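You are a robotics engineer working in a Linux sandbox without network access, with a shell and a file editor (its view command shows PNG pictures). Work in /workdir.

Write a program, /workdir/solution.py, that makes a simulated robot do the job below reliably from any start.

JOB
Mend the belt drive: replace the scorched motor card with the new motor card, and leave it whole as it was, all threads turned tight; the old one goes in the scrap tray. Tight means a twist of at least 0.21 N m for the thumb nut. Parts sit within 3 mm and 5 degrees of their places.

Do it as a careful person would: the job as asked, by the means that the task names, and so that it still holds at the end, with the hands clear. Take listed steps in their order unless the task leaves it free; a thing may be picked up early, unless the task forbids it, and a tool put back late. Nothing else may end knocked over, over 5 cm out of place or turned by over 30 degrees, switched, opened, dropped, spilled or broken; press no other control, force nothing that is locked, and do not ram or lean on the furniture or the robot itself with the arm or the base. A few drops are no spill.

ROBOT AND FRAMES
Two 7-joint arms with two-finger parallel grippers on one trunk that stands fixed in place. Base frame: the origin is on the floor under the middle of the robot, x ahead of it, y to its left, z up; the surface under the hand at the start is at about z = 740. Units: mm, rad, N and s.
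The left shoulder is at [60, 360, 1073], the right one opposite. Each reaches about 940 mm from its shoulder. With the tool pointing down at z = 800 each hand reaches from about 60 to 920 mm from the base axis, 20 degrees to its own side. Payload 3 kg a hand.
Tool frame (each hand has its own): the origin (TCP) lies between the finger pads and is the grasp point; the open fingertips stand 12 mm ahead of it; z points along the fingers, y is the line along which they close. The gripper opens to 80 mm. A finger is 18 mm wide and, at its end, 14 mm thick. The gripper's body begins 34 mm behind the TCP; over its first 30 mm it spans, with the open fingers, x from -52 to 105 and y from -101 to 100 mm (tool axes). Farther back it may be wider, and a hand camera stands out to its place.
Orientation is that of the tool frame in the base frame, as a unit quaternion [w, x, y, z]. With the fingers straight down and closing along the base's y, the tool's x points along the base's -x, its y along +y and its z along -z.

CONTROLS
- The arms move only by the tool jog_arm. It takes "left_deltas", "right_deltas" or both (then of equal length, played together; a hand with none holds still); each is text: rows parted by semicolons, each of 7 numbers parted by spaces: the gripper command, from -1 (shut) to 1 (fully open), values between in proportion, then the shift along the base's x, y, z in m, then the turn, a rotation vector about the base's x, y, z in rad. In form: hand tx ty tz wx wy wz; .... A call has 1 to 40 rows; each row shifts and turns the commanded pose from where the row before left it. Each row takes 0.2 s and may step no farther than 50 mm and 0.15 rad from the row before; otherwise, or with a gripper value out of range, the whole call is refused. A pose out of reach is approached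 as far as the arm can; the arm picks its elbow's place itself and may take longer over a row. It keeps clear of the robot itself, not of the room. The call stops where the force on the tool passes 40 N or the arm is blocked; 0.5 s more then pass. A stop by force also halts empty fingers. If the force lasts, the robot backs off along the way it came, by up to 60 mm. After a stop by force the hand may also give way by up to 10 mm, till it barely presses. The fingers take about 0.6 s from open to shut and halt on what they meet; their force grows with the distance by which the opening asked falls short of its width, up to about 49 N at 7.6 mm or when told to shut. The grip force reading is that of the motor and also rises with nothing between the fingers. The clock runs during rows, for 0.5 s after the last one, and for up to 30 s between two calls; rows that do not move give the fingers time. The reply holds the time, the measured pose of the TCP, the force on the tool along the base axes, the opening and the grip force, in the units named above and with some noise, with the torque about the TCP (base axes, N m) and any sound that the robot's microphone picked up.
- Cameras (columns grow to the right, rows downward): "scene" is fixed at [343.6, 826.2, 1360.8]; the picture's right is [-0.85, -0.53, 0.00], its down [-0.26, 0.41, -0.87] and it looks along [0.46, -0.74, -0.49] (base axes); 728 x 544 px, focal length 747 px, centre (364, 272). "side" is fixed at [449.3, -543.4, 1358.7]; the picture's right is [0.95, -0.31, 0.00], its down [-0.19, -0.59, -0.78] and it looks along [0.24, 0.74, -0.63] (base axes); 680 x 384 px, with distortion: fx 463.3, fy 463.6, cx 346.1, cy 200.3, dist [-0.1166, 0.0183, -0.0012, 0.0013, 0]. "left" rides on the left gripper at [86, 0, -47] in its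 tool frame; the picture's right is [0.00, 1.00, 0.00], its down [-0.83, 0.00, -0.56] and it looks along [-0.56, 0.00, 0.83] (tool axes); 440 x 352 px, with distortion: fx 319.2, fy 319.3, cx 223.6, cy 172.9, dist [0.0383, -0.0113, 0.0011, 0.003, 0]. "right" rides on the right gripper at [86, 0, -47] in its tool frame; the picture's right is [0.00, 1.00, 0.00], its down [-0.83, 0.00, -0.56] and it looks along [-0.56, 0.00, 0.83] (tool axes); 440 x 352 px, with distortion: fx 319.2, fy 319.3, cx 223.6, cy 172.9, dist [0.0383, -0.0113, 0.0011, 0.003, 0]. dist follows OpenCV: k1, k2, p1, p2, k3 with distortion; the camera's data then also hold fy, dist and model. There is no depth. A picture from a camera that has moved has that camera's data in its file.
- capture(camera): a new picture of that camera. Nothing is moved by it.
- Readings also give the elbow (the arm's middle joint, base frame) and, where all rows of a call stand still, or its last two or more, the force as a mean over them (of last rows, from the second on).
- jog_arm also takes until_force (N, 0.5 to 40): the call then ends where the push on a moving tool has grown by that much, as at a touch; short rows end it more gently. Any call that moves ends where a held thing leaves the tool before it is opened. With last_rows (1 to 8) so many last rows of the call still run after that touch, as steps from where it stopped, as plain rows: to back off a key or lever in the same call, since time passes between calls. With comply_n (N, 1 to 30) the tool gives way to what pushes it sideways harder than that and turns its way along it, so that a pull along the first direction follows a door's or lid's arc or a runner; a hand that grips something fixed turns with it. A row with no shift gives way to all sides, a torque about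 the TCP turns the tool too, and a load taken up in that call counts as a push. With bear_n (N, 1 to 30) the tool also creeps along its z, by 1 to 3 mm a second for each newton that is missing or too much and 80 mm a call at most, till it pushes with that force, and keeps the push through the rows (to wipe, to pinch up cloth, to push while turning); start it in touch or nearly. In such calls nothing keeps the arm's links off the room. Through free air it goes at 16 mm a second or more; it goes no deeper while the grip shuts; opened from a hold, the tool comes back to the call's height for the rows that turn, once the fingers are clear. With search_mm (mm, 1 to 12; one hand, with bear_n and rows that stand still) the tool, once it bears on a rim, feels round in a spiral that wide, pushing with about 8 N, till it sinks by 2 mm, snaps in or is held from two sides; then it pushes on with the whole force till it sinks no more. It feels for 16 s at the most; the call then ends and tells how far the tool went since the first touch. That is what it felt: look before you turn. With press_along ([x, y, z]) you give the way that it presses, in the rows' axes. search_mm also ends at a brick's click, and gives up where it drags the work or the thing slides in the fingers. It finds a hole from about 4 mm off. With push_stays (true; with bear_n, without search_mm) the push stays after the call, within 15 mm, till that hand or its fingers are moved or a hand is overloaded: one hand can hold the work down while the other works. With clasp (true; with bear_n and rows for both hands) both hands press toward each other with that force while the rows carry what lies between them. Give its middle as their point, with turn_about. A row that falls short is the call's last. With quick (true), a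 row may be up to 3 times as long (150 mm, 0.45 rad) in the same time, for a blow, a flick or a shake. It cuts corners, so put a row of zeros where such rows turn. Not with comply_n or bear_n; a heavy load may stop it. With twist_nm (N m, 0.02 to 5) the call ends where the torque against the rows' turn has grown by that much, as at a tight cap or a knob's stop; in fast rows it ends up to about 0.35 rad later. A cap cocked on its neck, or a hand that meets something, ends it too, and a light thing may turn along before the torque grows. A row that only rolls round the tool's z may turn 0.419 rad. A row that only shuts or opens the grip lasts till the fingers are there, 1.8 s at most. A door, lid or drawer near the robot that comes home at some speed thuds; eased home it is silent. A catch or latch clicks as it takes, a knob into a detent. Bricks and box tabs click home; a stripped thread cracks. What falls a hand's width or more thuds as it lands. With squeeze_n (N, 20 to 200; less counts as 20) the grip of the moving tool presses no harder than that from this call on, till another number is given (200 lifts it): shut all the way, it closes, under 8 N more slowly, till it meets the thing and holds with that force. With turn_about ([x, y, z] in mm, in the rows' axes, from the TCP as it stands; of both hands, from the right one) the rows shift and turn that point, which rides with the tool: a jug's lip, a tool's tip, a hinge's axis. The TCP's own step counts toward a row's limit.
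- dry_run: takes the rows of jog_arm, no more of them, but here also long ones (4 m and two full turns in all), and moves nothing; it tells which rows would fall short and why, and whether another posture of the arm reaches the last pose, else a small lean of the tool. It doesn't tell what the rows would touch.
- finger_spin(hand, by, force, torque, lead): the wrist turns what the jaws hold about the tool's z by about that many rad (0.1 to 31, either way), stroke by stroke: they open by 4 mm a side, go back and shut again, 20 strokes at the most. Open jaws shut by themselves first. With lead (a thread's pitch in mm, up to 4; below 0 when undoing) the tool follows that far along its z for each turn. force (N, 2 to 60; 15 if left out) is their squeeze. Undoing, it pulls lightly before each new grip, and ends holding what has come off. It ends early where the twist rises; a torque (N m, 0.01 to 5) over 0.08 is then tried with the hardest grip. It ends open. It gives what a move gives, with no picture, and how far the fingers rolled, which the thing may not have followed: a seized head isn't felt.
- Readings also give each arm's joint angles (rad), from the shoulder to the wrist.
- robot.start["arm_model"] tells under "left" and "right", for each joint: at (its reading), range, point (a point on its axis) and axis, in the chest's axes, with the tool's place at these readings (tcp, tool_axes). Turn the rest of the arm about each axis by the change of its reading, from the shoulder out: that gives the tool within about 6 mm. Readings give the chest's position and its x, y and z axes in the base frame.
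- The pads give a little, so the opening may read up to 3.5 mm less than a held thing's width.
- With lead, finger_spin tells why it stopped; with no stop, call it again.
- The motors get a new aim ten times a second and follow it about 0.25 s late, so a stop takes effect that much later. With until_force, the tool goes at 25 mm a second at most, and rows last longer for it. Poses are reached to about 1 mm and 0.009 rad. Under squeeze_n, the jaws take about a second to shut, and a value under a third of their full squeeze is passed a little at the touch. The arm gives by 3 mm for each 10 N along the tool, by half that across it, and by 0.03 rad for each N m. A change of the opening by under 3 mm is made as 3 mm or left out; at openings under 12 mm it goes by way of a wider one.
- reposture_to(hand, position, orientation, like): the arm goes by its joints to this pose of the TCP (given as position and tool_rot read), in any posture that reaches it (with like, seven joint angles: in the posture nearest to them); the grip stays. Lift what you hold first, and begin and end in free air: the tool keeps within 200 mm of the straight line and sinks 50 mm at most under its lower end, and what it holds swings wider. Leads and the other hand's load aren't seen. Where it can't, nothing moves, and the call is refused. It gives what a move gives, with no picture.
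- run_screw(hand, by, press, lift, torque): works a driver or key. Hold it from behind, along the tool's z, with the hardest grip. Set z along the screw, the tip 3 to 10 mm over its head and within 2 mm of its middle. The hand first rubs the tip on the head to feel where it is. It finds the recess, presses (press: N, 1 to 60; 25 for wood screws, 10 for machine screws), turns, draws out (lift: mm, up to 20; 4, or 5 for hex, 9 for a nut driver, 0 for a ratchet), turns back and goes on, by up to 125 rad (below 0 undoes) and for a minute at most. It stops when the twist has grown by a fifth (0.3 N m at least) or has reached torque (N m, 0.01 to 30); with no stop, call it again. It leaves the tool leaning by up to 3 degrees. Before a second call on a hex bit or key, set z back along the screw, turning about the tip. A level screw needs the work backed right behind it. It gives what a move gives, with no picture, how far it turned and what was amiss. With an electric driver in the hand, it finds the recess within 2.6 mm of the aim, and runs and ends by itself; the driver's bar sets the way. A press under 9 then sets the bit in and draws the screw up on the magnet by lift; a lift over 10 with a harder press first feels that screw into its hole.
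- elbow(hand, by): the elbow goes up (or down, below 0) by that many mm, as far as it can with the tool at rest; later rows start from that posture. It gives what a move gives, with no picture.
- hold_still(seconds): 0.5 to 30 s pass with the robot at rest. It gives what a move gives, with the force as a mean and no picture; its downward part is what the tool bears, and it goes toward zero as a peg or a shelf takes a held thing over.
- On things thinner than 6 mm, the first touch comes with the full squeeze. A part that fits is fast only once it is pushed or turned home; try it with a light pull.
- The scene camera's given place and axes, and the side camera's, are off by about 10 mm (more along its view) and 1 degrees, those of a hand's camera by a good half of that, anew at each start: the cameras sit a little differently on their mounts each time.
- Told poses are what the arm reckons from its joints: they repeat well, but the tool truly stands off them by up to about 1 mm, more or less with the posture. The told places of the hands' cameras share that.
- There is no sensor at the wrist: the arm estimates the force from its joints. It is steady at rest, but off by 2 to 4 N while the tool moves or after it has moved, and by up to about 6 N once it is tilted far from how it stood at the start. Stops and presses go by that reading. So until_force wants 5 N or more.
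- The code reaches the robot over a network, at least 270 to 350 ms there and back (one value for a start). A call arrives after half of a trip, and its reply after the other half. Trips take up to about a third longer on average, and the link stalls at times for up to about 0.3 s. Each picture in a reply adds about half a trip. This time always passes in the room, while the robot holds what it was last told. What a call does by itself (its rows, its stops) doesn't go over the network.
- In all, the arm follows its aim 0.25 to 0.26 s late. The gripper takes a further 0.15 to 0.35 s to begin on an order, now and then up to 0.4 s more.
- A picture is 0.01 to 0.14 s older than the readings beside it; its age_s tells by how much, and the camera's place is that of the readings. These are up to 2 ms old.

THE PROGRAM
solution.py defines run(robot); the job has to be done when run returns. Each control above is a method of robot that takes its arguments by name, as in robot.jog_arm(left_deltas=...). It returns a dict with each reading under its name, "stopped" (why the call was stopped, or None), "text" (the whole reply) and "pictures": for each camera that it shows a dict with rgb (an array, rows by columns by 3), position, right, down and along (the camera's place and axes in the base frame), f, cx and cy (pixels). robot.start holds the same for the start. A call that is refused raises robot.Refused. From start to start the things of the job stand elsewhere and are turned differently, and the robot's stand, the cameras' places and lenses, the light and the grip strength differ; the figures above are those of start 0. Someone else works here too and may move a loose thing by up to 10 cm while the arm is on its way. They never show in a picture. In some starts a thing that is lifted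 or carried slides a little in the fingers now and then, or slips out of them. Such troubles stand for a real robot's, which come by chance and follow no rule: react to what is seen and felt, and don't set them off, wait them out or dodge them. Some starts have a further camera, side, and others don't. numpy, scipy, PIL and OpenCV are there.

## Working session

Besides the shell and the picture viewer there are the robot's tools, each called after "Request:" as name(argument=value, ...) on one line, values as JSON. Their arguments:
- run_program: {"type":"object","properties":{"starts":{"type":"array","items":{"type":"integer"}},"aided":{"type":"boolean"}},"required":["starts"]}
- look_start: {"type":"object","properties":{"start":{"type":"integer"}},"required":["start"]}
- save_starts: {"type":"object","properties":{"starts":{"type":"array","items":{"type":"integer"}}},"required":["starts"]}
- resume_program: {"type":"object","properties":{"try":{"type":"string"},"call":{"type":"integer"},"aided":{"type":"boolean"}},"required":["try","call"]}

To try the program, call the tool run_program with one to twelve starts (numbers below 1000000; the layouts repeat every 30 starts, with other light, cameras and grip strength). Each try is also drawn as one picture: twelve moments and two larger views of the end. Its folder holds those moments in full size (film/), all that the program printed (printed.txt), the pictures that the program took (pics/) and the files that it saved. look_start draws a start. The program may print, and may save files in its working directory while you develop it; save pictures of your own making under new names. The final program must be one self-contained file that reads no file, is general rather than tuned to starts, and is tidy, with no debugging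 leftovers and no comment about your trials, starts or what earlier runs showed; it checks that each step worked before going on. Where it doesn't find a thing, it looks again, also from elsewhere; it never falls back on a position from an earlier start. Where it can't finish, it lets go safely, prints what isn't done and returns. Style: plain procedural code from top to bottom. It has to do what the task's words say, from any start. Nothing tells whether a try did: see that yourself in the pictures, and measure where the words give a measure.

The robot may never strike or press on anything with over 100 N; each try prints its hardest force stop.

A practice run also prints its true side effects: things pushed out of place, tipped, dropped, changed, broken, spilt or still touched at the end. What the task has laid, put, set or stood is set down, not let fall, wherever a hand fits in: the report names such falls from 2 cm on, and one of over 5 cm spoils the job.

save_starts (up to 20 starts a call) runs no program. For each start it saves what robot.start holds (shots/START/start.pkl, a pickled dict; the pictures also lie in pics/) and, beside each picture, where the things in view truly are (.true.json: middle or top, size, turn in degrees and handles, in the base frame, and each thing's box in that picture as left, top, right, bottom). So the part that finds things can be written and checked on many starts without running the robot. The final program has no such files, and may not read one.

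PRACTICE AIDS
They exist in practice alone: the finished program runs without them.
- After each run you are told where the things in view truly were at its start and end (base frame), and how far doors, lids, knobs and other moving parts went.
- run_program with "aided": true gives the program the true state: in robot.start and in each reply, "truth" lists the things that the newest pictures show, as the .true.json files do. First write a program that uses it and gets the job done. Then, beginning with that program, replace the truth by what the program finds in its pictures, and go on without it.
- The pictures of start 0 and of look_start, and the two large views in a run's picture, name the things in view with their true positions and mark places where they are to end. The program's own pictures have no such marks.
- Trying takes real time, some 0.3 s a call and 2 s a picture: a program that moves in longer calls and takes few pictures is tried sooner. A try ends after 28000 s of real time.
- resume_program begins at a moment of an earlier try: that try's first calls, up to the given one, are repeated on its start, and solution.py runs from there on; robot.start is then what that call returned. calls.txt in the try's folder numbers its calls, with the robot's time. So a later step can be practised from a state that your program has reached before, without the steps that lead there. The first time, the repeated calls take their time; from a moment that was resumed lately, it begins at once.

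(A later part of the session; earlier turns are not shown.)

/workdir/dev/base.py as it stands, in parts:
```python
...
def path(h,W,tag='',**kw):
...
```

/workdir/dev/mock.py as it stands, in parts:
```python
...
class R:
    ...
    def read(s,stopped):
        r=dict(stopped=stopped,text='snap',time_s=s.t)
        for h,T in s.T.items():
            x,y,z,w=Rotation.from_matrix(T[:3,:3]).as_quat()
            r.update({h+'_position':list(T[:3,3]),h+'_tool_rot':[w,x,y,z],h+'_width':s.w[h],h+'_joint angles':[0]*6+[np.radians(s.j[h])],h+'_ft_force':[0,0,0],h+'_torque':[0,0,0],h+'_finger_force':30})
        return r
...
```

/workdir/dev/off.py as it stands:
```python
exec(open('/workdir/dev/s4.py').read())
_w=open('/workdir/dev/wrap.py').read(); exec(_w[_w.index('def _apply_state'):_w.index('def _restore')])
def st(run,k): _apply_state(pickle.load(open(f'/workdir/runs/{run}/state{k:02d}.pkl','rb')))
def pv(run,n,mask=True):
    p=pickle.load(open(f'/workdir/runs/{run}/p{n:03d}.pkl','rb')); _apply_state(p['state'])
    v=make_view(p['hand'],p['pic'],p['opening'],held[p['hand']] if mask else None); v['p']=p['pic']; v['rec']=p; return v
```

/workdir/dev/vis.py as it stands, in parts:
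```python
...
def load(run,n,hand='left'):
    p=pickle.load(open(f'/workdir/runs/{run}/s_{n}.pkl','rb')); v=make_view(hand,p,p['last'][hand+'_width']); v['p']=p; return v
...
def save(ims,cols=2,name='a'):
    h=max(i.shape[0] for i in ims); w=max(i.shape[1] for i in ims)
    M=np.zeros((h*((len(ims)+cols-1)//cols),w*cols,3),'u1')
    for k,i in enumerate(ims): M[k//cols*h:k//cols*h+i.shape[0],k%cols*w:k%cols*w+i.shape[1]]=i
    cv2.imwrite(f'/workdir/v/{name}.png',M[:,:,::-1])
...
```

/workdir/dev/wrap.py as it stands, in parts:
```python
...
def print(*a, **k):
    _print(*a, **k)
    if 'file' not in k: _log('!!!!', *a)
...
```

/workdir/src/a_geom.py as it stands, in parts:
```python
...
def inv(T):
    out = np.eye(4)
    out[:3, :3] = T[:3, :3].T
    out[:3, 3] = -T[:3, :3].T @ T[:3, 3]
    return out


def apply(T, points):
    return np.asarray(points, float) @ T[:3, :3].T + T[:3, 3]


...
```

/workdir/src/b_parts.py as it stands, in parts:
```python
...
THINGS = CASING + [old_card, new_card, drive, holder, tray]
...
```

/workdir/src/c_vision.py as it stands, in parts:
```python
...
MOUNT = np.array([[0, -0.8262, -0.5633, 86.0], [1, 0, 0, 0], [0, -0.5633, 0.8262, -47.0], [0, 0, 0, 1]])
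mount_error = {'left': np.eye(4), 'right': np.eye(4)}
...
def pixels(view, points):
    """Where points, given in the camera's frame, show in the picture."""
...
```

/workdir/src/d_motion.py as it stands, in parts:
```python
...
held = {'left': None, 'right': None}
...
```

```bash
cd /workdir && cat dev/s1.py | head -40; cat > dev/s9.py <<'E'
exec(open('/workdir/dev/off.py').read())
ims=[]
for run,n in (('016_start0',36),('016_start0',37),('016_start41',33),('016_start59',44),('016_start59',37),('016_start0',34)):
    v=pv(run,n,False); ims.append(cv2.resize(v['p']['rgb'],None,fx=1.5,fy=1.5,interpolation=cv2.INTER_CUBIC))
save(ims,3)
E
python dev/s9.py
```

```text
exec(open('/workdir/dev/vis.py').read())
def lp(run,n):
    p=pickle.load(open(f'/workdir/runs/{run}/p{n:03d}.pkl','rb')); v=make_view(p['hand'],p['pic'],p['opening']); v['p']=p['pic']; v['rec']=p; return v
PAL=np.array([[128,0,128],[0,200,0],[90,130,200],[0,0,255],[255,255,0],[30,30,30],[230,230,230],[255,0,0]],'u1')
if __name__=='__main__' and sys.argv[0].endswith('s1.py'):
    ims=[]
    for s in sys.argv[1:]:
        for n in (1,2,3,4):
            v=lp(f'013_start{s}',n); ims.append(v['p']['rgb'])
    save(ims,4)
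```

View /workdir/v/a.png

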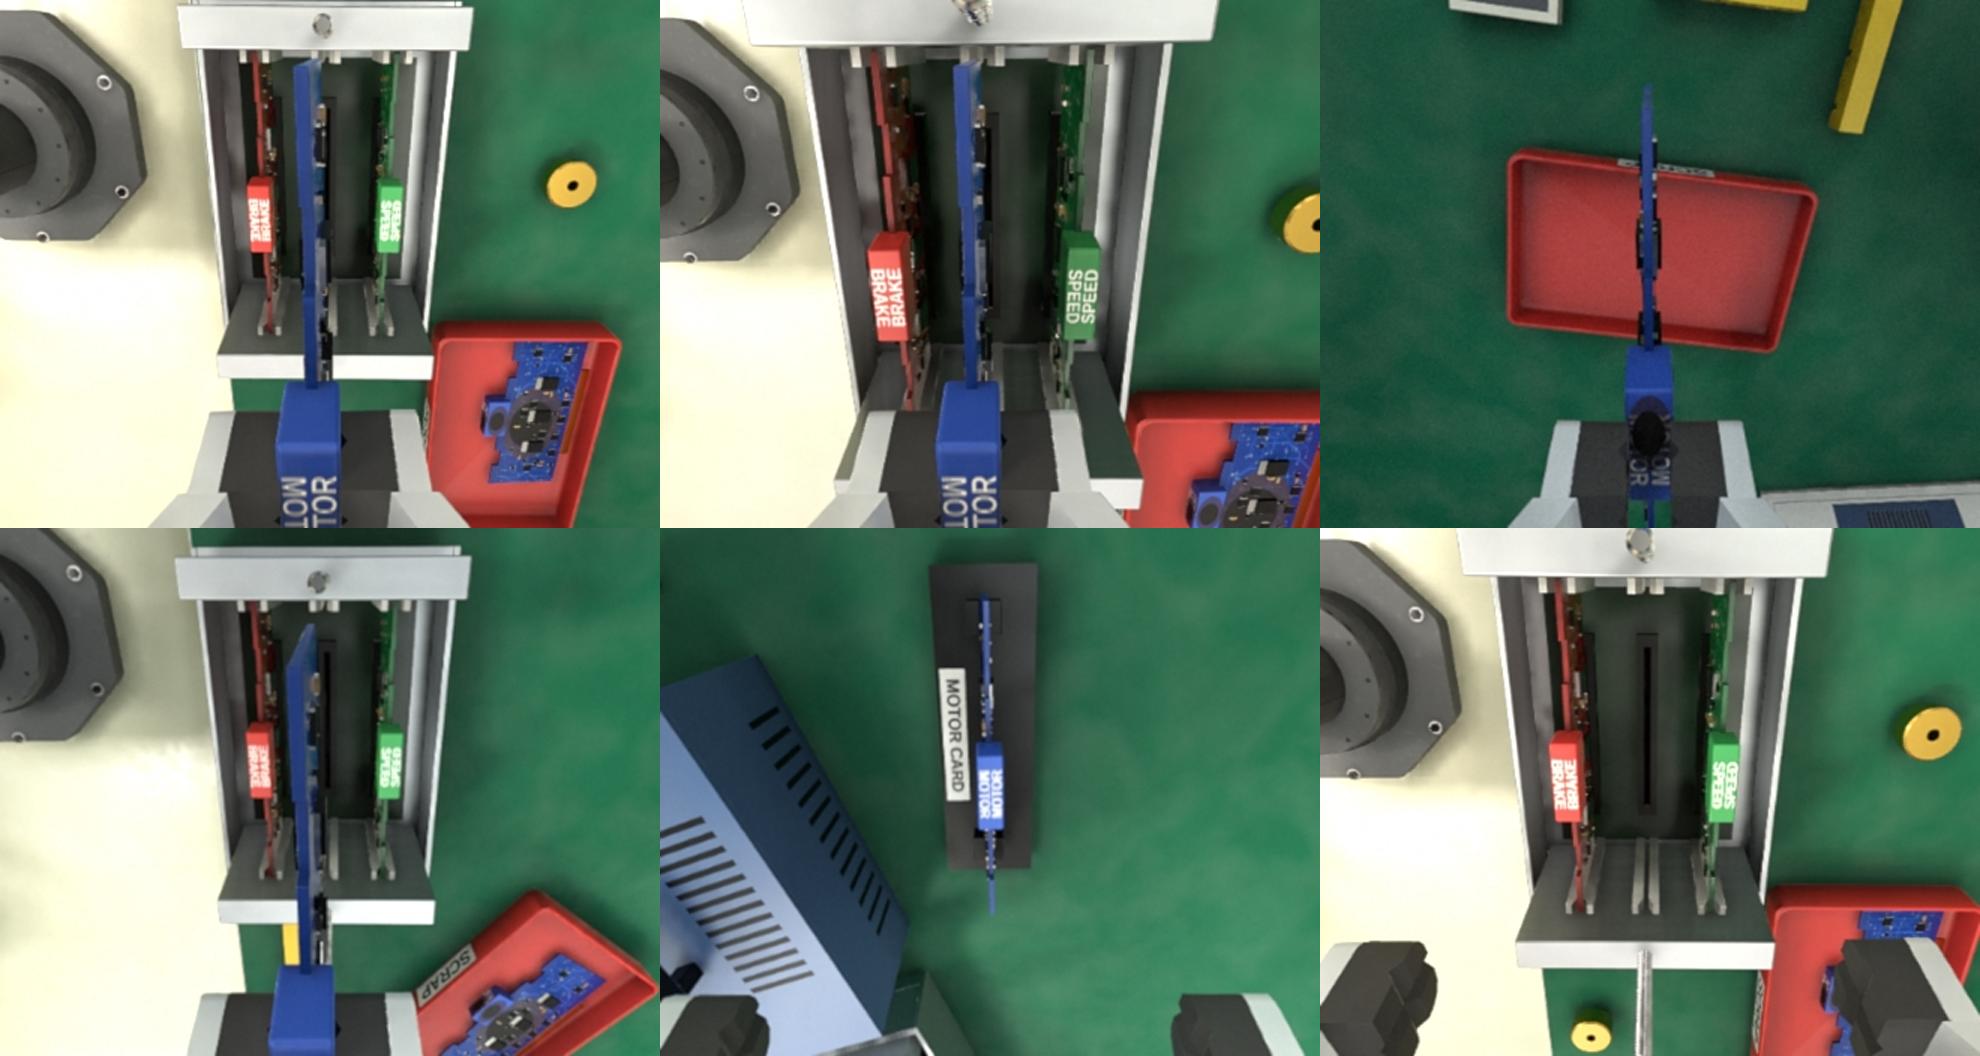

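```bash
cd /workdir && cat > dev/slides.py <<'E'
exec(open('/workdir/dev/off.py').read())
TN={'drive': 'chassis','scorched card': 'scorched', 'new card': 'motor card', 'air filter': 'filter', 'fan plate': 'plate', 'card comb': 'comb', 'thumb nut': 'nut', 'cover': 'cover'}
MID={'drive':70.5,'scorched card':36.3,'new card':36.3,'air filter':7,'fan plate':10.5,'card comb':9.6,'thumb nut':8.5,'cover':54}
for run in sorted(glob.glob('/workdir/runs/'+sys.argv[1]+'_start*')):
    print(os.path.basename(run)); last=None
    for f in sorted(glob.glob(run+'/p*.pkl')):
        p=pickle.load(open(f,'rb')); hold=p['state']['held'][p['hand']]
        if not hold or not p['truth']: continue
        t=THINGS[hold['thing']]; P=p['pic']; told=np.eye(4); told[:3]=np.c_[P['right'],P['down'],P['along'],P['position']]; tool=told@inv(MOUNT)
        c=apply(tool@inv(hold['grip']),[0,0,MID[t['name']]])
        cand=[x for x in p['truth'] if TN[t['name']] in x['name'] and 'centre' in x]
        if not cand: continue
        x=min(cand,key=lambda x:np.linalg.norm(np.array(x['centre'])-c)); d=tool[:3,:3].T@(np.array(x['centre'])-c)
        if t is last and len(sys.argv)<3 and np.linalg.norm(d-dl)<1.5: continue
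        last,dl=t,d
        print('  ',f[-8:-4],p['hand'][0],'%-14s'%t['name'],'true slide (tool)',d.round(1),'tilt',x['tilt'],'believed',hold['slide'][:3].round(1),'w',p['opening'])
E
sed -i '1a import os' dev/slides.py; python dev/slides.py 016
```

```text
016_start0
   p016 l thumb nut      true slide (tool) [ 1.4  0.5 -0.7] tilt 3 believed [0. 0. 0.] w 26.7
   p018 l thumb nut      true slide (tool) [ 0.8 -0.3 -0.5] tilt 1 believed [0. 0. 0.] w 26.7
   p020 l cover          true slide (tool) [ 0.7 -0.1  0.6] tilt 0 believed [0.3 0.  0.2] w 13.8
   p022 r air filter     true slide (tool) [-0.1  0.3 -0.4] tilt 0 believed [0.4 0.  0.1] w 57.5
   p024 l fan plate      true slide (tool) [ 1.4 -0.4  0. ] tilt 0 believed [ 0.6  0.  -0. ] w 49.7
   p027 l card comb      true slide (tool) [-2.   0.1  2.5] tilt 1 believed [-1.9  0.   3.1] w 13.2
   p029 l card comb      true slide (tool) [-2.  -0.4  3.3] tilt 0 believed [-1.9  0.   4.3] w 13.2
   p031 l scorched card  true slide (tool) [-1.3  0.3  0.2] tilt 10 believed [-0.   0.   0.8] w 9.2
   p036 l new card       true slide (tool) [ 0.1 -0.4 -0.2] tilt 1 believed [-0.6  0.  -1.1] w 9.5
   p047 l new card       true slide (tool) [ 3. -0.  0.] tilt 1 believed [ 5.9  0.  -3.2] w 9.5
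016_start35
   p015 l thumb nut      true slide (tool) [ 0.3  0.  -0.9] tilt 2 believed [0. 0. 0.] w 26.6
   p017 l thumb nut      true slide (tool) [1.1 0.6 0. ] tilt 1 believed [0. 0. 0.] w 26.6
   p019 r cover          true slide (tool) [ 0.9 -0.9 -0.5] tilt 0 believed [ 0.   0.  -0.5] w 13.8
   p021 l air filter     true slide (tool) [-0.7 -0.5  1.3] tilt 0 believed [-1.   0.   0.5] w 57.6
   p023 l fan plate      true slide (tool) [ 0.4  0.3 -0.1] tilt 0 believed [ 0.1  0.  -0. ] w 49.6
   p029 l card comb      true slide (tool) [-1.7 -0.5  3.5] tilt 0 believed [-2.1  0.   3.5] w 13.1
016_start37
   p016 l thumb nut      true slide (tool) [ 0.6 -0.  -0.4] tilt 2 believed [0. 0. 0.] w 26.6
   p018 l thumb nut      true slide (tool) [ 0.7 -0.1 -0. ] tilt 1 believed [0. 0. 0.] w 26.6
   p020 l cover          true slide (tool) [-0.9 -0.   0. ] tilt 1 believed [-0.5  0.  -0.2] w 14.1
   p022 r air filter     true slide (tool) [ 1.1 -0.4 -1. ] tilt 0 believed [-0.3  0.  -0.7] w 57.8
   p024 l fan plate      true slide (tool) [ 0.3 -0.3 -0.1] tilt 0 believed [-0.2  0.  -0.4] w 49.8
016_start41
   p016 l thumb nut      true slide (tool) [0.9 0.4 0.8] tilt 1 believed [0. 0. 0.] w 26.8
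   p018 l thumb nut      true slide (tool) [-0.7 -0.2 -0.1] tilt 1 believed [0. 0. 0.] w 26.8
   p020 l cover          true slide (tool) [-0.5 -0.1 -0.5] tilt 0 believed [-0.8  0.  -0.1] w 14.0
   p022 r air filter     true slide (tool) [-0.7  0.6  0.4] tilt 1 believed [-0.   0.   0.3] w 57.5
   p024 l fan plate      true slide (tool) [ 0.9 -0.2 -0.5] tilt 0 believed [ 0.3  0.  -0.3] w 49.8
   p028 l card comb      true slide (tool) [-0.3  0.3  4. ] tilt 1 believed [-1.8  0.   3.8] w 13.0
   p030 r card comb      true slide (tool) [-1.6 -0.   4.1] tilt 0 believed [-1.5  0.   3.9] w 13.0
   p032 r scorched card  true slide (tool) [-2.5 -0.3 16.9] tilt 1 believed [-0.2  0.   1.2] w 8.5
016_start52
   p016 l thumb nut      true slide (tool) [-0.3 -0.  -0.1] tilt 1 believed [0. 0. 0.] w 26.6
   p018 l thumb nut      true slide (tool) [ 0.1 -0.7 -0.3] tilt 2 believed [0. 0. 0.] w 26.6
   p020 l cover          true slide (tool) [-1.3 -0.6  0.2] tilt 0 believed [0.1 0.  0. ] w 13.9
   p022 l air filter     true slide (tool) [-0.4  0.9  0.2] tilt 1 believed [0.3 0.  0.6] w 57.6
   p024 l fan plate      true slide (tool) [-0.9  0.1  0.8] tilt 0 believed [-0.1  0.   0.4] w 49.7
016_start59
   p018 l thumb nut      true slide (tool) [-0.7  0.   0. ] tilt 2 believed [0. 0. 0.] w 26.9
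   p020 l thumb nut      true slide (tool) [1.2 0.7 0.5] tilt 1 believed [0. 0. 0.] w 26.5
   p022 l cover          true slide (tool) [-1.1  0.4  0.4] tilt 0 believed [-1.   0.   0.3] w 14.0
   p024 r air filter     true slide (tool) [-0.4 -0.3 -0. ] tilt 0 believed [-0.4  0.  -0.6] w 57.7
   p026 l fan plate      true slide (tool) [-0.7  0.7 -0.4] tilt 0 believed [-0.3  0.  -0.2] w 49.9
   p028 r card comb      true slide (tool) [-0.7  0.6  4.8] tilt 2 believed [-1.8  0.   3. ] w 13.3
   p029 r card comb      true slide (tool) [-2.3  0.2  5.8] tilt 4 believed [-0.6  0.2  3.7] w 13.3
   p031 r card comb      true slide (tool) [-0.4  1.   3.5] tilt 1 believed [-1.3  0.   2.9] w 13.3
   p033 r scorched card  true slide (tool) [-1.5  0.1  0.2] tilt 1 believed [-0.1  0.   0.6] w 9.4
   p044 l new card       true slide (tool) [-0.2  0.2 -0.4] tilt 1 believed [-0.1  0.  -0. ] w 9.4
```

```bash
cd /workdir && sed -n '/STEP 13 /,$p' runs/016_start59/log.txt | cut -c1-200 | sed 's/stopped in row//; s/, as far along as.*//' | (head -24; echo ...; tail -42); cat runs/016_start41/calls.txt | sed -n 205,222p | cut -c1-250
```

```text
==== STEP 13 refit card comb t=654 call=272
#273 659/1482 l go<travel<travel [399.7, 520.0, 1100.0] y-0 l0 e -0.3 0.0 0.0|-0.1 0.1 -0.2 F 1 0 0 Tz 0.07 w 79.6 0.0 j-26 
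#274 665/1490 r go<travel<inspect [651.8, -22.1, 928.3] y180 l22 e -0.1 -0.6 0.1|-0.0 -0.3 -0.1 F -1 -2 -0 Tz 0.17 w 80.0 0.0 j-120 
#275 PIC 46 right inspect<bring_in<refit
   recognise drive False (671.1 20.4 740.0|-90.3 0.0 0.0) edge 0.66 like 0.44 share 0.82
     TRUE drive chassis [672.0, 20.0, 810.0] -91.0 0 [740.0, 881.0]
#276 671/1500 r go<travel<find [616.8, -12.9, 1058.6] y32 l10 e -0.6 0.2 -0.6|0.3 -0.1 0.0 F 0 -0 -0 Tz 0.06 w 80.0 0.2 j2 
#277 PIC 47 right find<inspect<bring_in
   seek drive False (671.1 20.4 740.0|-90.3 0.0 0.0)
#278 674/1507 r go<travel<find [673.8, -43.2, 1059.8] y92 l10 e 0.6 -0.3 0.6|0.1 -0.5 0.3 F -2 0 0 Tz 0.12 w 80.0 0.0 j-56 
#279 PIC 48 right find<inspect<bring_in
   seek drive False (671.1 20.4 740.0|-90.3 0.0 0.0)
#280 680/1516 r go<travel<find [615.2, 50.2, 1058.4] y-28 l10 e -0.1 -0.0 -0.8|0.2 0.2 -0.4 F -0 0 -1 Tz 0.2 w 80.0 0.1 j61 
#281 PIC 49 right find<inspect<bring_in
   seek drive False (671.1 20.4 740.0|-90.3 0.0 0.0)
#282 684/1524 r go<travel<travel [399.8, -520.2, 1100.2] y0 l1 e -0.2 -0.2 0.2|0.3 -0.5 0.1 F -1 1 -0 Tz 0.15 w 80.0 0.0 j-12 
#283 688/1529 l go<travel<find [619.6, 0.5, 1150.4] y0 l10 e -0.4 0.5 0.4|0.1 -0.0 0.1 F -3 1 -2 Tz 0.3 w 79.6 0.0 j40 
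#284 PIC 50 left find<inspect<bring_in
   seek drive False (671.1 20.4 740.0|-90.3 0.0 0.0)
#285 693/1538 l go<travel<find [640.0, 560.1, 1129.0] y-20 l10 e 0.0 0.1 -1.0|-0.2 0.2 -0.1 F -2 0 0 Tz 0.19 w 79.6 0.0 j-33 
#286 PIC 51 left find<inspect<bring_in
   seek drive False (671.1 20.4 740.0|-90.3 0.0 0.0)
#287 696/1545 l go<travel<travel [399.7, 519.4, 1100.5] y-0 l0 e -0.3 -0.6 0.5|0.3 0.0 -0.1 F -2 1 -1 Tz 0.14 w 79.6 0.2 j-32 
#288 700/1551 r go<travel<find [640.2, -120.8, 1131.1] y20 l10 e 0.2 -0.8 1.1|-0.2 -0.1 0.0 F -2 -1 -0 Tz 0.02 w 80.0 0.1 j2 
...
go<travel<find [673.2, -43.6, 1058.3] y92 l10 e -0.0 -0.7 -0.9|0.1 0.0 0.1 F -1 1 -1 Tz 0.07 w 80.0 0.0 j-35 
#341 PIC 74 right find<inspect<bring_in
   seek drive False (671.1 20.4 740.0|-90.3 0.0 0.0)
#342 820/1743 r go<travel<find [671.7, -41.1, 1058.8] y87 l10 e 56.4 -91.3 -0.4|-0.2 -0.7 115.4 F -0 -1 -1 Tz 0.06 w 80.0 0.0 j-30 ['right hand out of reach, approached as far as the arm can: row 2 (r
#343 822/1745 r go<travel<find [727.8, -131.8, 1058.3] y87 l10 e -0.3 0.6 -0.1|0.0 0.0 0.0 F -1 0 -1 Tz 0.04 w 80.0 0.0 j-41 
!!!! Trying again: the right arm fell short.
#344 827/1751 r go<travel<inspect [652.5, -22.1, 928.0] y180 l22 e 0.6 -0.6 -0.2|0.2 0.1 0.2 F -0 -0 2 Tz 0.32 w 80.0 0.1 j-103 
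#345 PIC 75 right inspect<bring_in<refit
   recognise drive False (671.1 20.4 740.0|-90.3 0.0 0.0) edge 0.63 like 0.44 share 0.82
     TRUE drive chassis [672.0, 20.0, 810.0] -91.0 0 [740.0, 881.0]
#346 833/1760 r go<travel<find [616.9, -12.6, 1059.1] y31 l10 e -0.5 0.5 -0.1|0.0 -0.3 -0.4 F 0 0 -2 Tz -0.04 w 80.0 0.1 j29 
#347 PIC 76 right find<inspect<bring_in
   seek drive False (671.1 20.4 740.0|-90.3 0.0 0.0)
#348 836/1764 r go<travel<find [664.8, -39.6, 1060.1] y82 l9 e -8.4 3.3 0.9|0.7 -0.5 -10.0 F -1 0 -2 Tz -0.02 w 80.0 0.0 j-24 ['right hand out of reach, approached as far as the arm can: row 9 (row 9:
#349 837/1765 r go<travel<find [656.3, -35.9, 1061.3] y82 l9 e -0.1 0.4 0.3|-0.1 0.1 -0.2 F 1 -1 -1 Tz -0.04 w 80.0 0.1 j-22 
!!!! Giving up: the right arm fell short. Not done: refit the card comb; refit the card comb; refit the fan plate; refit the air filter; refit the cover; refit the thumb nut; refit the thumb nut; put 
#350 838/1767 l go<travel [399.6, 520.1, 1099.8] y0 l0 e -0.4 0.1 -0.2|0.1 0.1 -0.0 F -1 -2 -0 Tz 0.13 w 79.6 0.1 j-31 
#351 842/1773 r go<travel [401.7, -519.6, 1099.9] y0 l0 e 1.7 0.4 -0.1|0.3 -0.0 0.2 F -1 -0 -1 Tz 0.07 w 80.0 0.0 j27 
205 502.7 s jog_arm
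206 504.3 s jog_arm
207 506.0 s jog_arm
208 513.0 s jog_arm
209 513.4 s capture
210 516.0 s jog_arm
211 517.4 s jog_arm
212 519.4 s jog_arm
213 520.9 s jog_arm
214 525.3 s jog_arm
215 529.6 s jog_arm
216 529.9 s capture
217 530.5 s capture
218 533.1 s jog_arm
219 535.6 s jog_arm
220 535.9 s capture
221 538.5 s jog_arm
222 538.8 s capture
```

```bash
cd /workdir && grep -E "^#342|^#348" runs/016_start59/log.txt | cut -c150-; cat > dev/s9.py <<'E'
exec(open('/workdir/dev/off.py').read())
ims=[]
for run,n in (('016_start0',31),('016_start0',36),('016_start0',37),('016_start0',47),('016_start41',33),('016_start59',34),('016_start59',44)):
    v=pv(run,n,False); h=v['hand']; hold=held[h]
    a=v['p']['rgb'][:,170:270].copy(); b=PAL[v['colours']][:,170:270]
    S=3; a=cv2.resize(a,None,fx=S,fy=S,interpolation=cv2.INTER_CUBIC); b=cv2.resize(b,None,fx=S,fy=S,interpolation=cv2.INTER_NEAREST)
    TC=inv(MOUNT@mount_error[h])@inv(hold['grip']); sg=np.sign(inv(TC)[0,3])
    for p in ((68.5,0,0),(68.5,0,58.6),(49.5,0,58.6),(34.5,0,58.6),(16,5,57.4),(16,-5,57.4),(16,5,72.4),(16,-5,72.4)):
        uv=(pixels(v,apply(TC,np.array(p)*[sg,1,1]))+.5-[170,0])*S
        cv2.circle(a,tuple(np.round(uv).astype(int)),2,(255,0,255),-1)
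    ims.append(np.concatenate([a[:,40:260],b[:,90:200]],1))
save(ims,7)
E
python dev/s9.py
```

```text
f reach, approached as far as the arm can: row 2 (row 2: joint 1 at its end (1 is at the shoulder); short by 7.0 mm and 0.105 rad)']
ch, approached as far as the arm can: row 9 (row 9: joint 1 at its end (1 is at the shoulder); short by 6.0 mm and 0.122 rad)']
```

View /workdir/v/a.png

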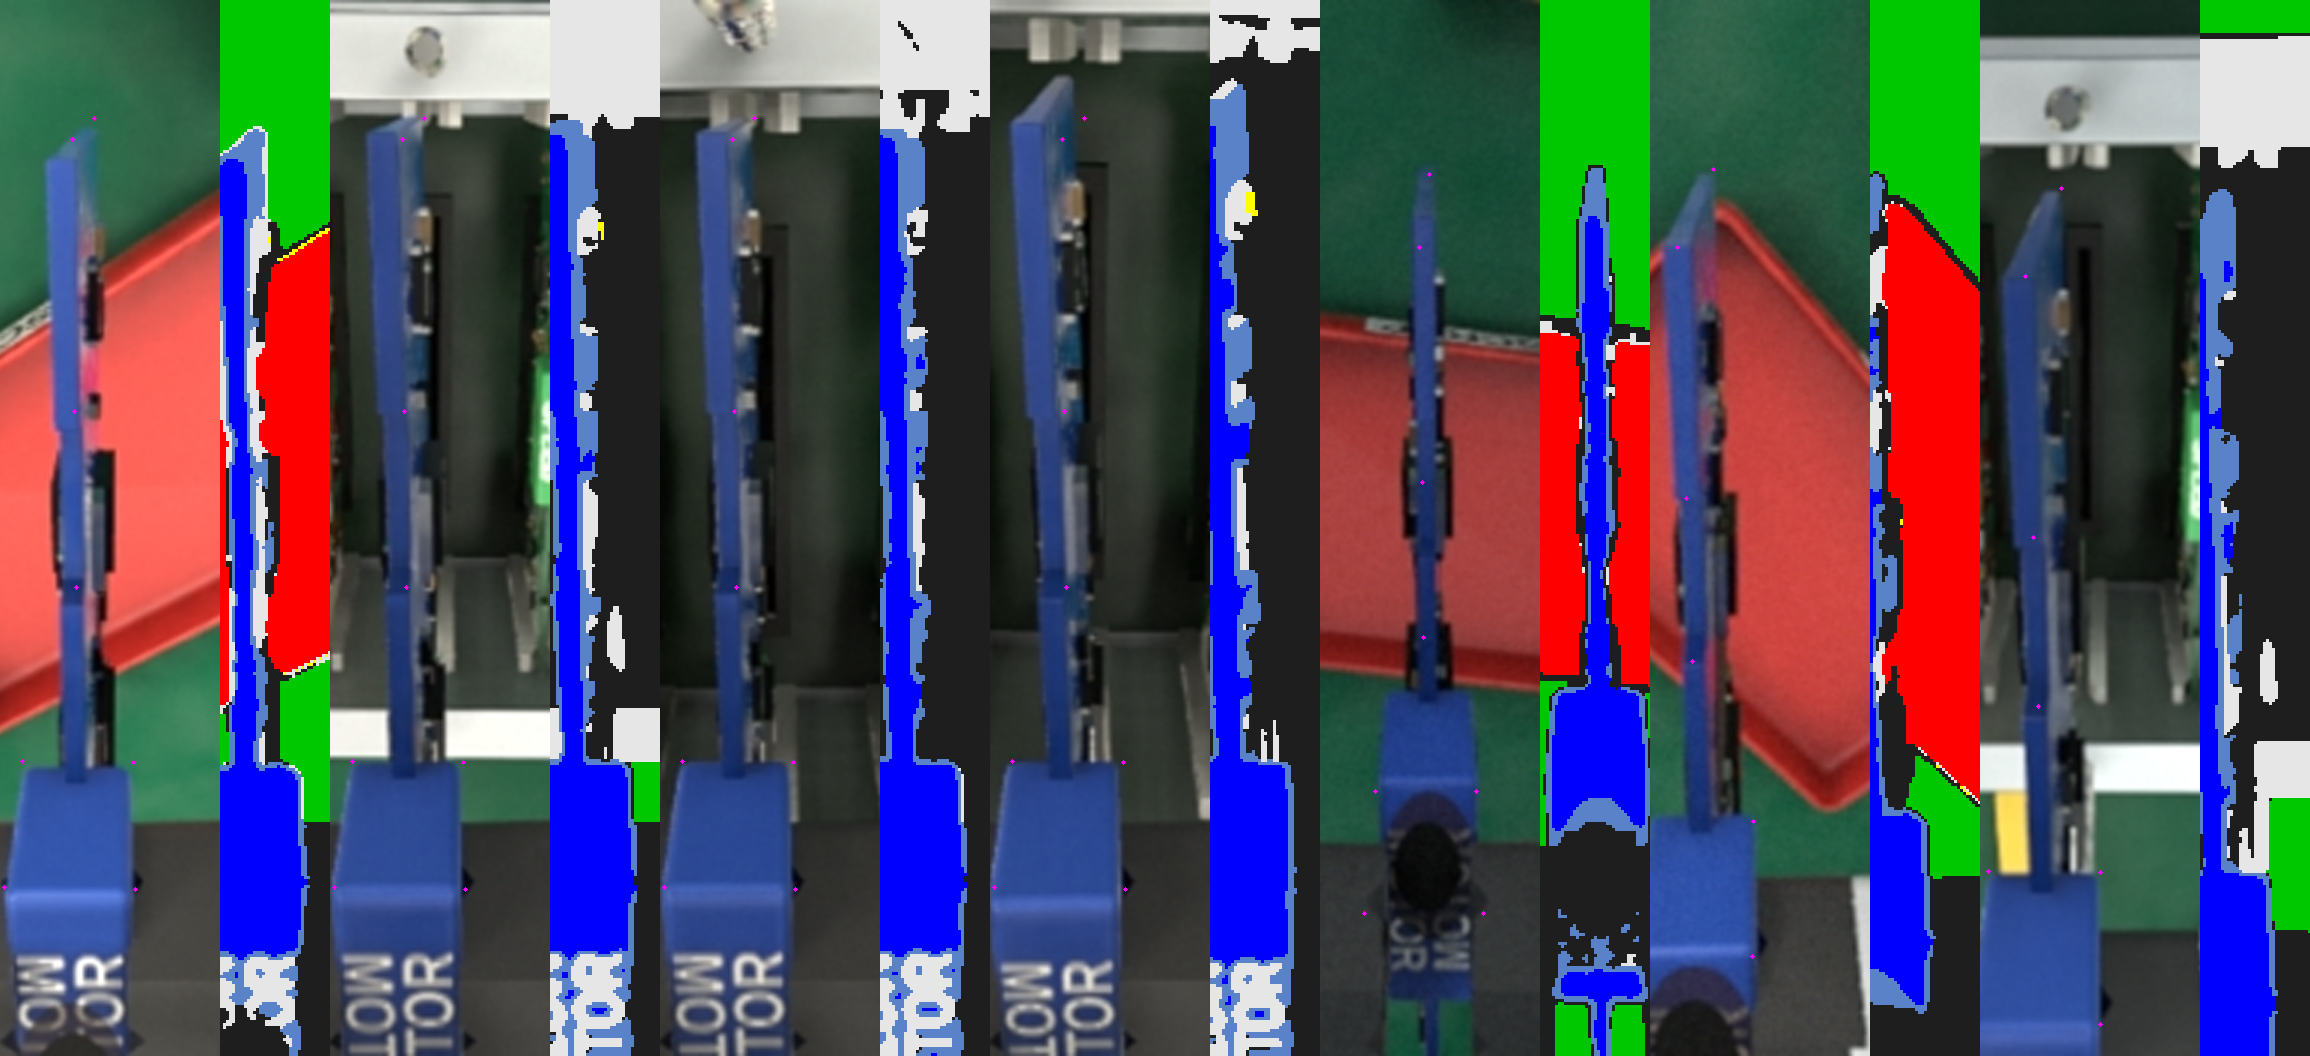

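```bash
cd /workdir && python - <<'E'
import pickle,numpy as np
s=pickle.load(open('shots/59/start.pkl','rb'))
for h in('left','right'):
    print(h,s[h+'_joint angles'],s[h+'_position'])
    m=s['arm_model'][h]
    print(m if not isinstance(m,dict) else {k:v for k,v in m.items()})
for k in (0,1,2,3,4,5):
    s=pickle.load(open(f'shots/{k}/start.pkl','rb')); print(s['left_joint angles'],s['right_joint angles'],s['left_position'],s['right_position'])
E
grep -n "reposture\|elbow" dev/e*.py | head; grep -h " r go<travel<travel" runs/016_start*/log.txt | awk '{print $NF}' | tr '\n' ' '; echo;  grep -h " l go<travel<travel" runs/016_start*/log.txt | awk '{print $NF}' | tr '\n' ' '
```

```text
left [0.133, -0.386, 0.14, 2.323, 0.058, 1.203, 0.241] [476.4, 235.5, 1128.2]
{'at': [0.13212, -0.38642, 0.14015, 2.32268, 0.05672, 1.20236, 0.24155], 'range': [[-2.86234, 2.86234], [-1.72788, 1.72788], [-2.86234, 2.86234], [0.10472, 3.03687], [-2.86234, 2.86234], [-0.57596, 3.12414], [-3.64774, 2.07694]], 'point': [[60.0, 360.0, 0.0], [60.0, 360.0, 0.0], [-58.1, 375.7, 292.7], [15.4, 354.3, 323.5], [390.9, 256.9, 262.1], [390.9, 256.9, 262.1], [476.4, 235.8, 155.1]], 'axis': [[0.0, 0.0, -1.0], [0.1318, 0.9913, 0.0], [0.3736, -0.0497, -0.9263], [0.2588, 0.9645, 0.0527], [-0.9058, 0.2234, 0.36], [0.2394, 0.9709, -0.0002], [0.0, 0.0003, 1.0]], 'slides': [False, False, False, False, False, False, False], 'tcp': [476.4, 235.7, 55.1], 'tool_axes': [[-1.0, 0.0003, 0.0], [0.0003, 1.0, -0.0003], [0.0, -0.0003, -1.0]]}
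right [0.105, 0.019, 0.091, 1.909, -0.002, 1.213, 0.195] [614.6, -251.0, 1122.8]
{'at': [0.10489, 0.01955, 0.08988, 1.91026, -0.00192, 1.21213, 0.19583], 'range': [[-2.86234, 2.86234], [-1.72788, 1.72788], [-2.86234, 2.86234], [0.10472, 3.03687], [-2.86234, 2.86234], [-0.57596, 3.12414], [-3.64774, 2.07694]], 'point': [[60.0, -360.0, 0.0], [60.0, -360.0, 0.0], [66.1, -359.4, 315.9], [147.1, -343.4, 314.3], [528.2, -268.0, 256.7], [528.2, -268.0, 256.7], [614.5, -250.9, 149.7]], 'axis': [[0.0, 0.0, 1.0], [-0.1048, 0.9945, 0.0], [0.0194, 0.002, 0.9998], [-0.1937, 0.9811, 0.0018], [0.9185, 0.182, -0.3512], [-0.1944, 0.9809, -0.0001], [-0.0002, -0.0001, -1.0]], 'slides': [False, False, False, False, False, False, False], 'tcp': [614.5, -250.9, 49.7], 'tool_axes': [[-1.0, 0.0003, 0.0002], [0.0003, 1.0, -0.0001], [-0.0002, -0.0001, -1.0]]}
[0.01, -0.14, -0.003, 2.08, 0.0, 1.201, 0.005] [0.295, 0.01, 0.077, 1.864, -0.003, 1.265, 0.372] [573.7, 356.9, 1128.4] [586.7, -155.8, 1144.7]
[-0.007, -0.312, 0.08, 2.32, 0.026, 1.134, 0.058] [0.253, 0.202, 0.072, 1.784, -0.016, 1.157, 0.328] [511.0, 323.4, 1104.3] [645.6, -167.2, 1079.3]
[0.403, -0.061, 0.103, 2.051, 0.007, 1.152, 0.503] [0.099, -0.436, 0.12, 2.375, 0.056, 1.199, 0.19] [527.8, 99.6, 1105.8] [466.5, -262.3, 1124.5]
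[0.178, -0.332, 0.145, 2.423, 0.052, 1.045, 0.286] [0.237, 0.29, 0.073, 1.656, -0.023, 1.197, 0.316] [474.5, 217.1, 1070.8] [675.6, -168.8, 1081.7]
[0.047, -0.065, 0.005, 1.993, 0.0, 1.213, 0.052] [0.264, -0.056, 0.082, 2.128, 0.005, 1.07, 0.344] [597.8, 331.3, 1129.7] [557.7, -180.4, 1074.2]
[0.115, 0.002, 0.038, 2.089, 0.0, 1.052, 0.154] [0.227, -0.237, 0.134, 2.143, 0.033, 1.234, 0.347] [598.6, 276.2, 1062.8] [511.0, -183.1, 1143.6]
j-13 j-19 j-35 j-14 j-19 j-24 j-12 j-17 j-32 j-17 j-17 j-30 j-12 j-17 j-16 j-21 j-36 j-28 j-12 j-11 j11 j12 
j-18 j-19 j-27 j-19 j-19 j-14 j-19 j-17 j-21 j-14 j-10 j-19 j-23 j-17 j-19 j-17 j-17 j-22 j-26 j-26 j-32 j-29 j-35 j-31 
```

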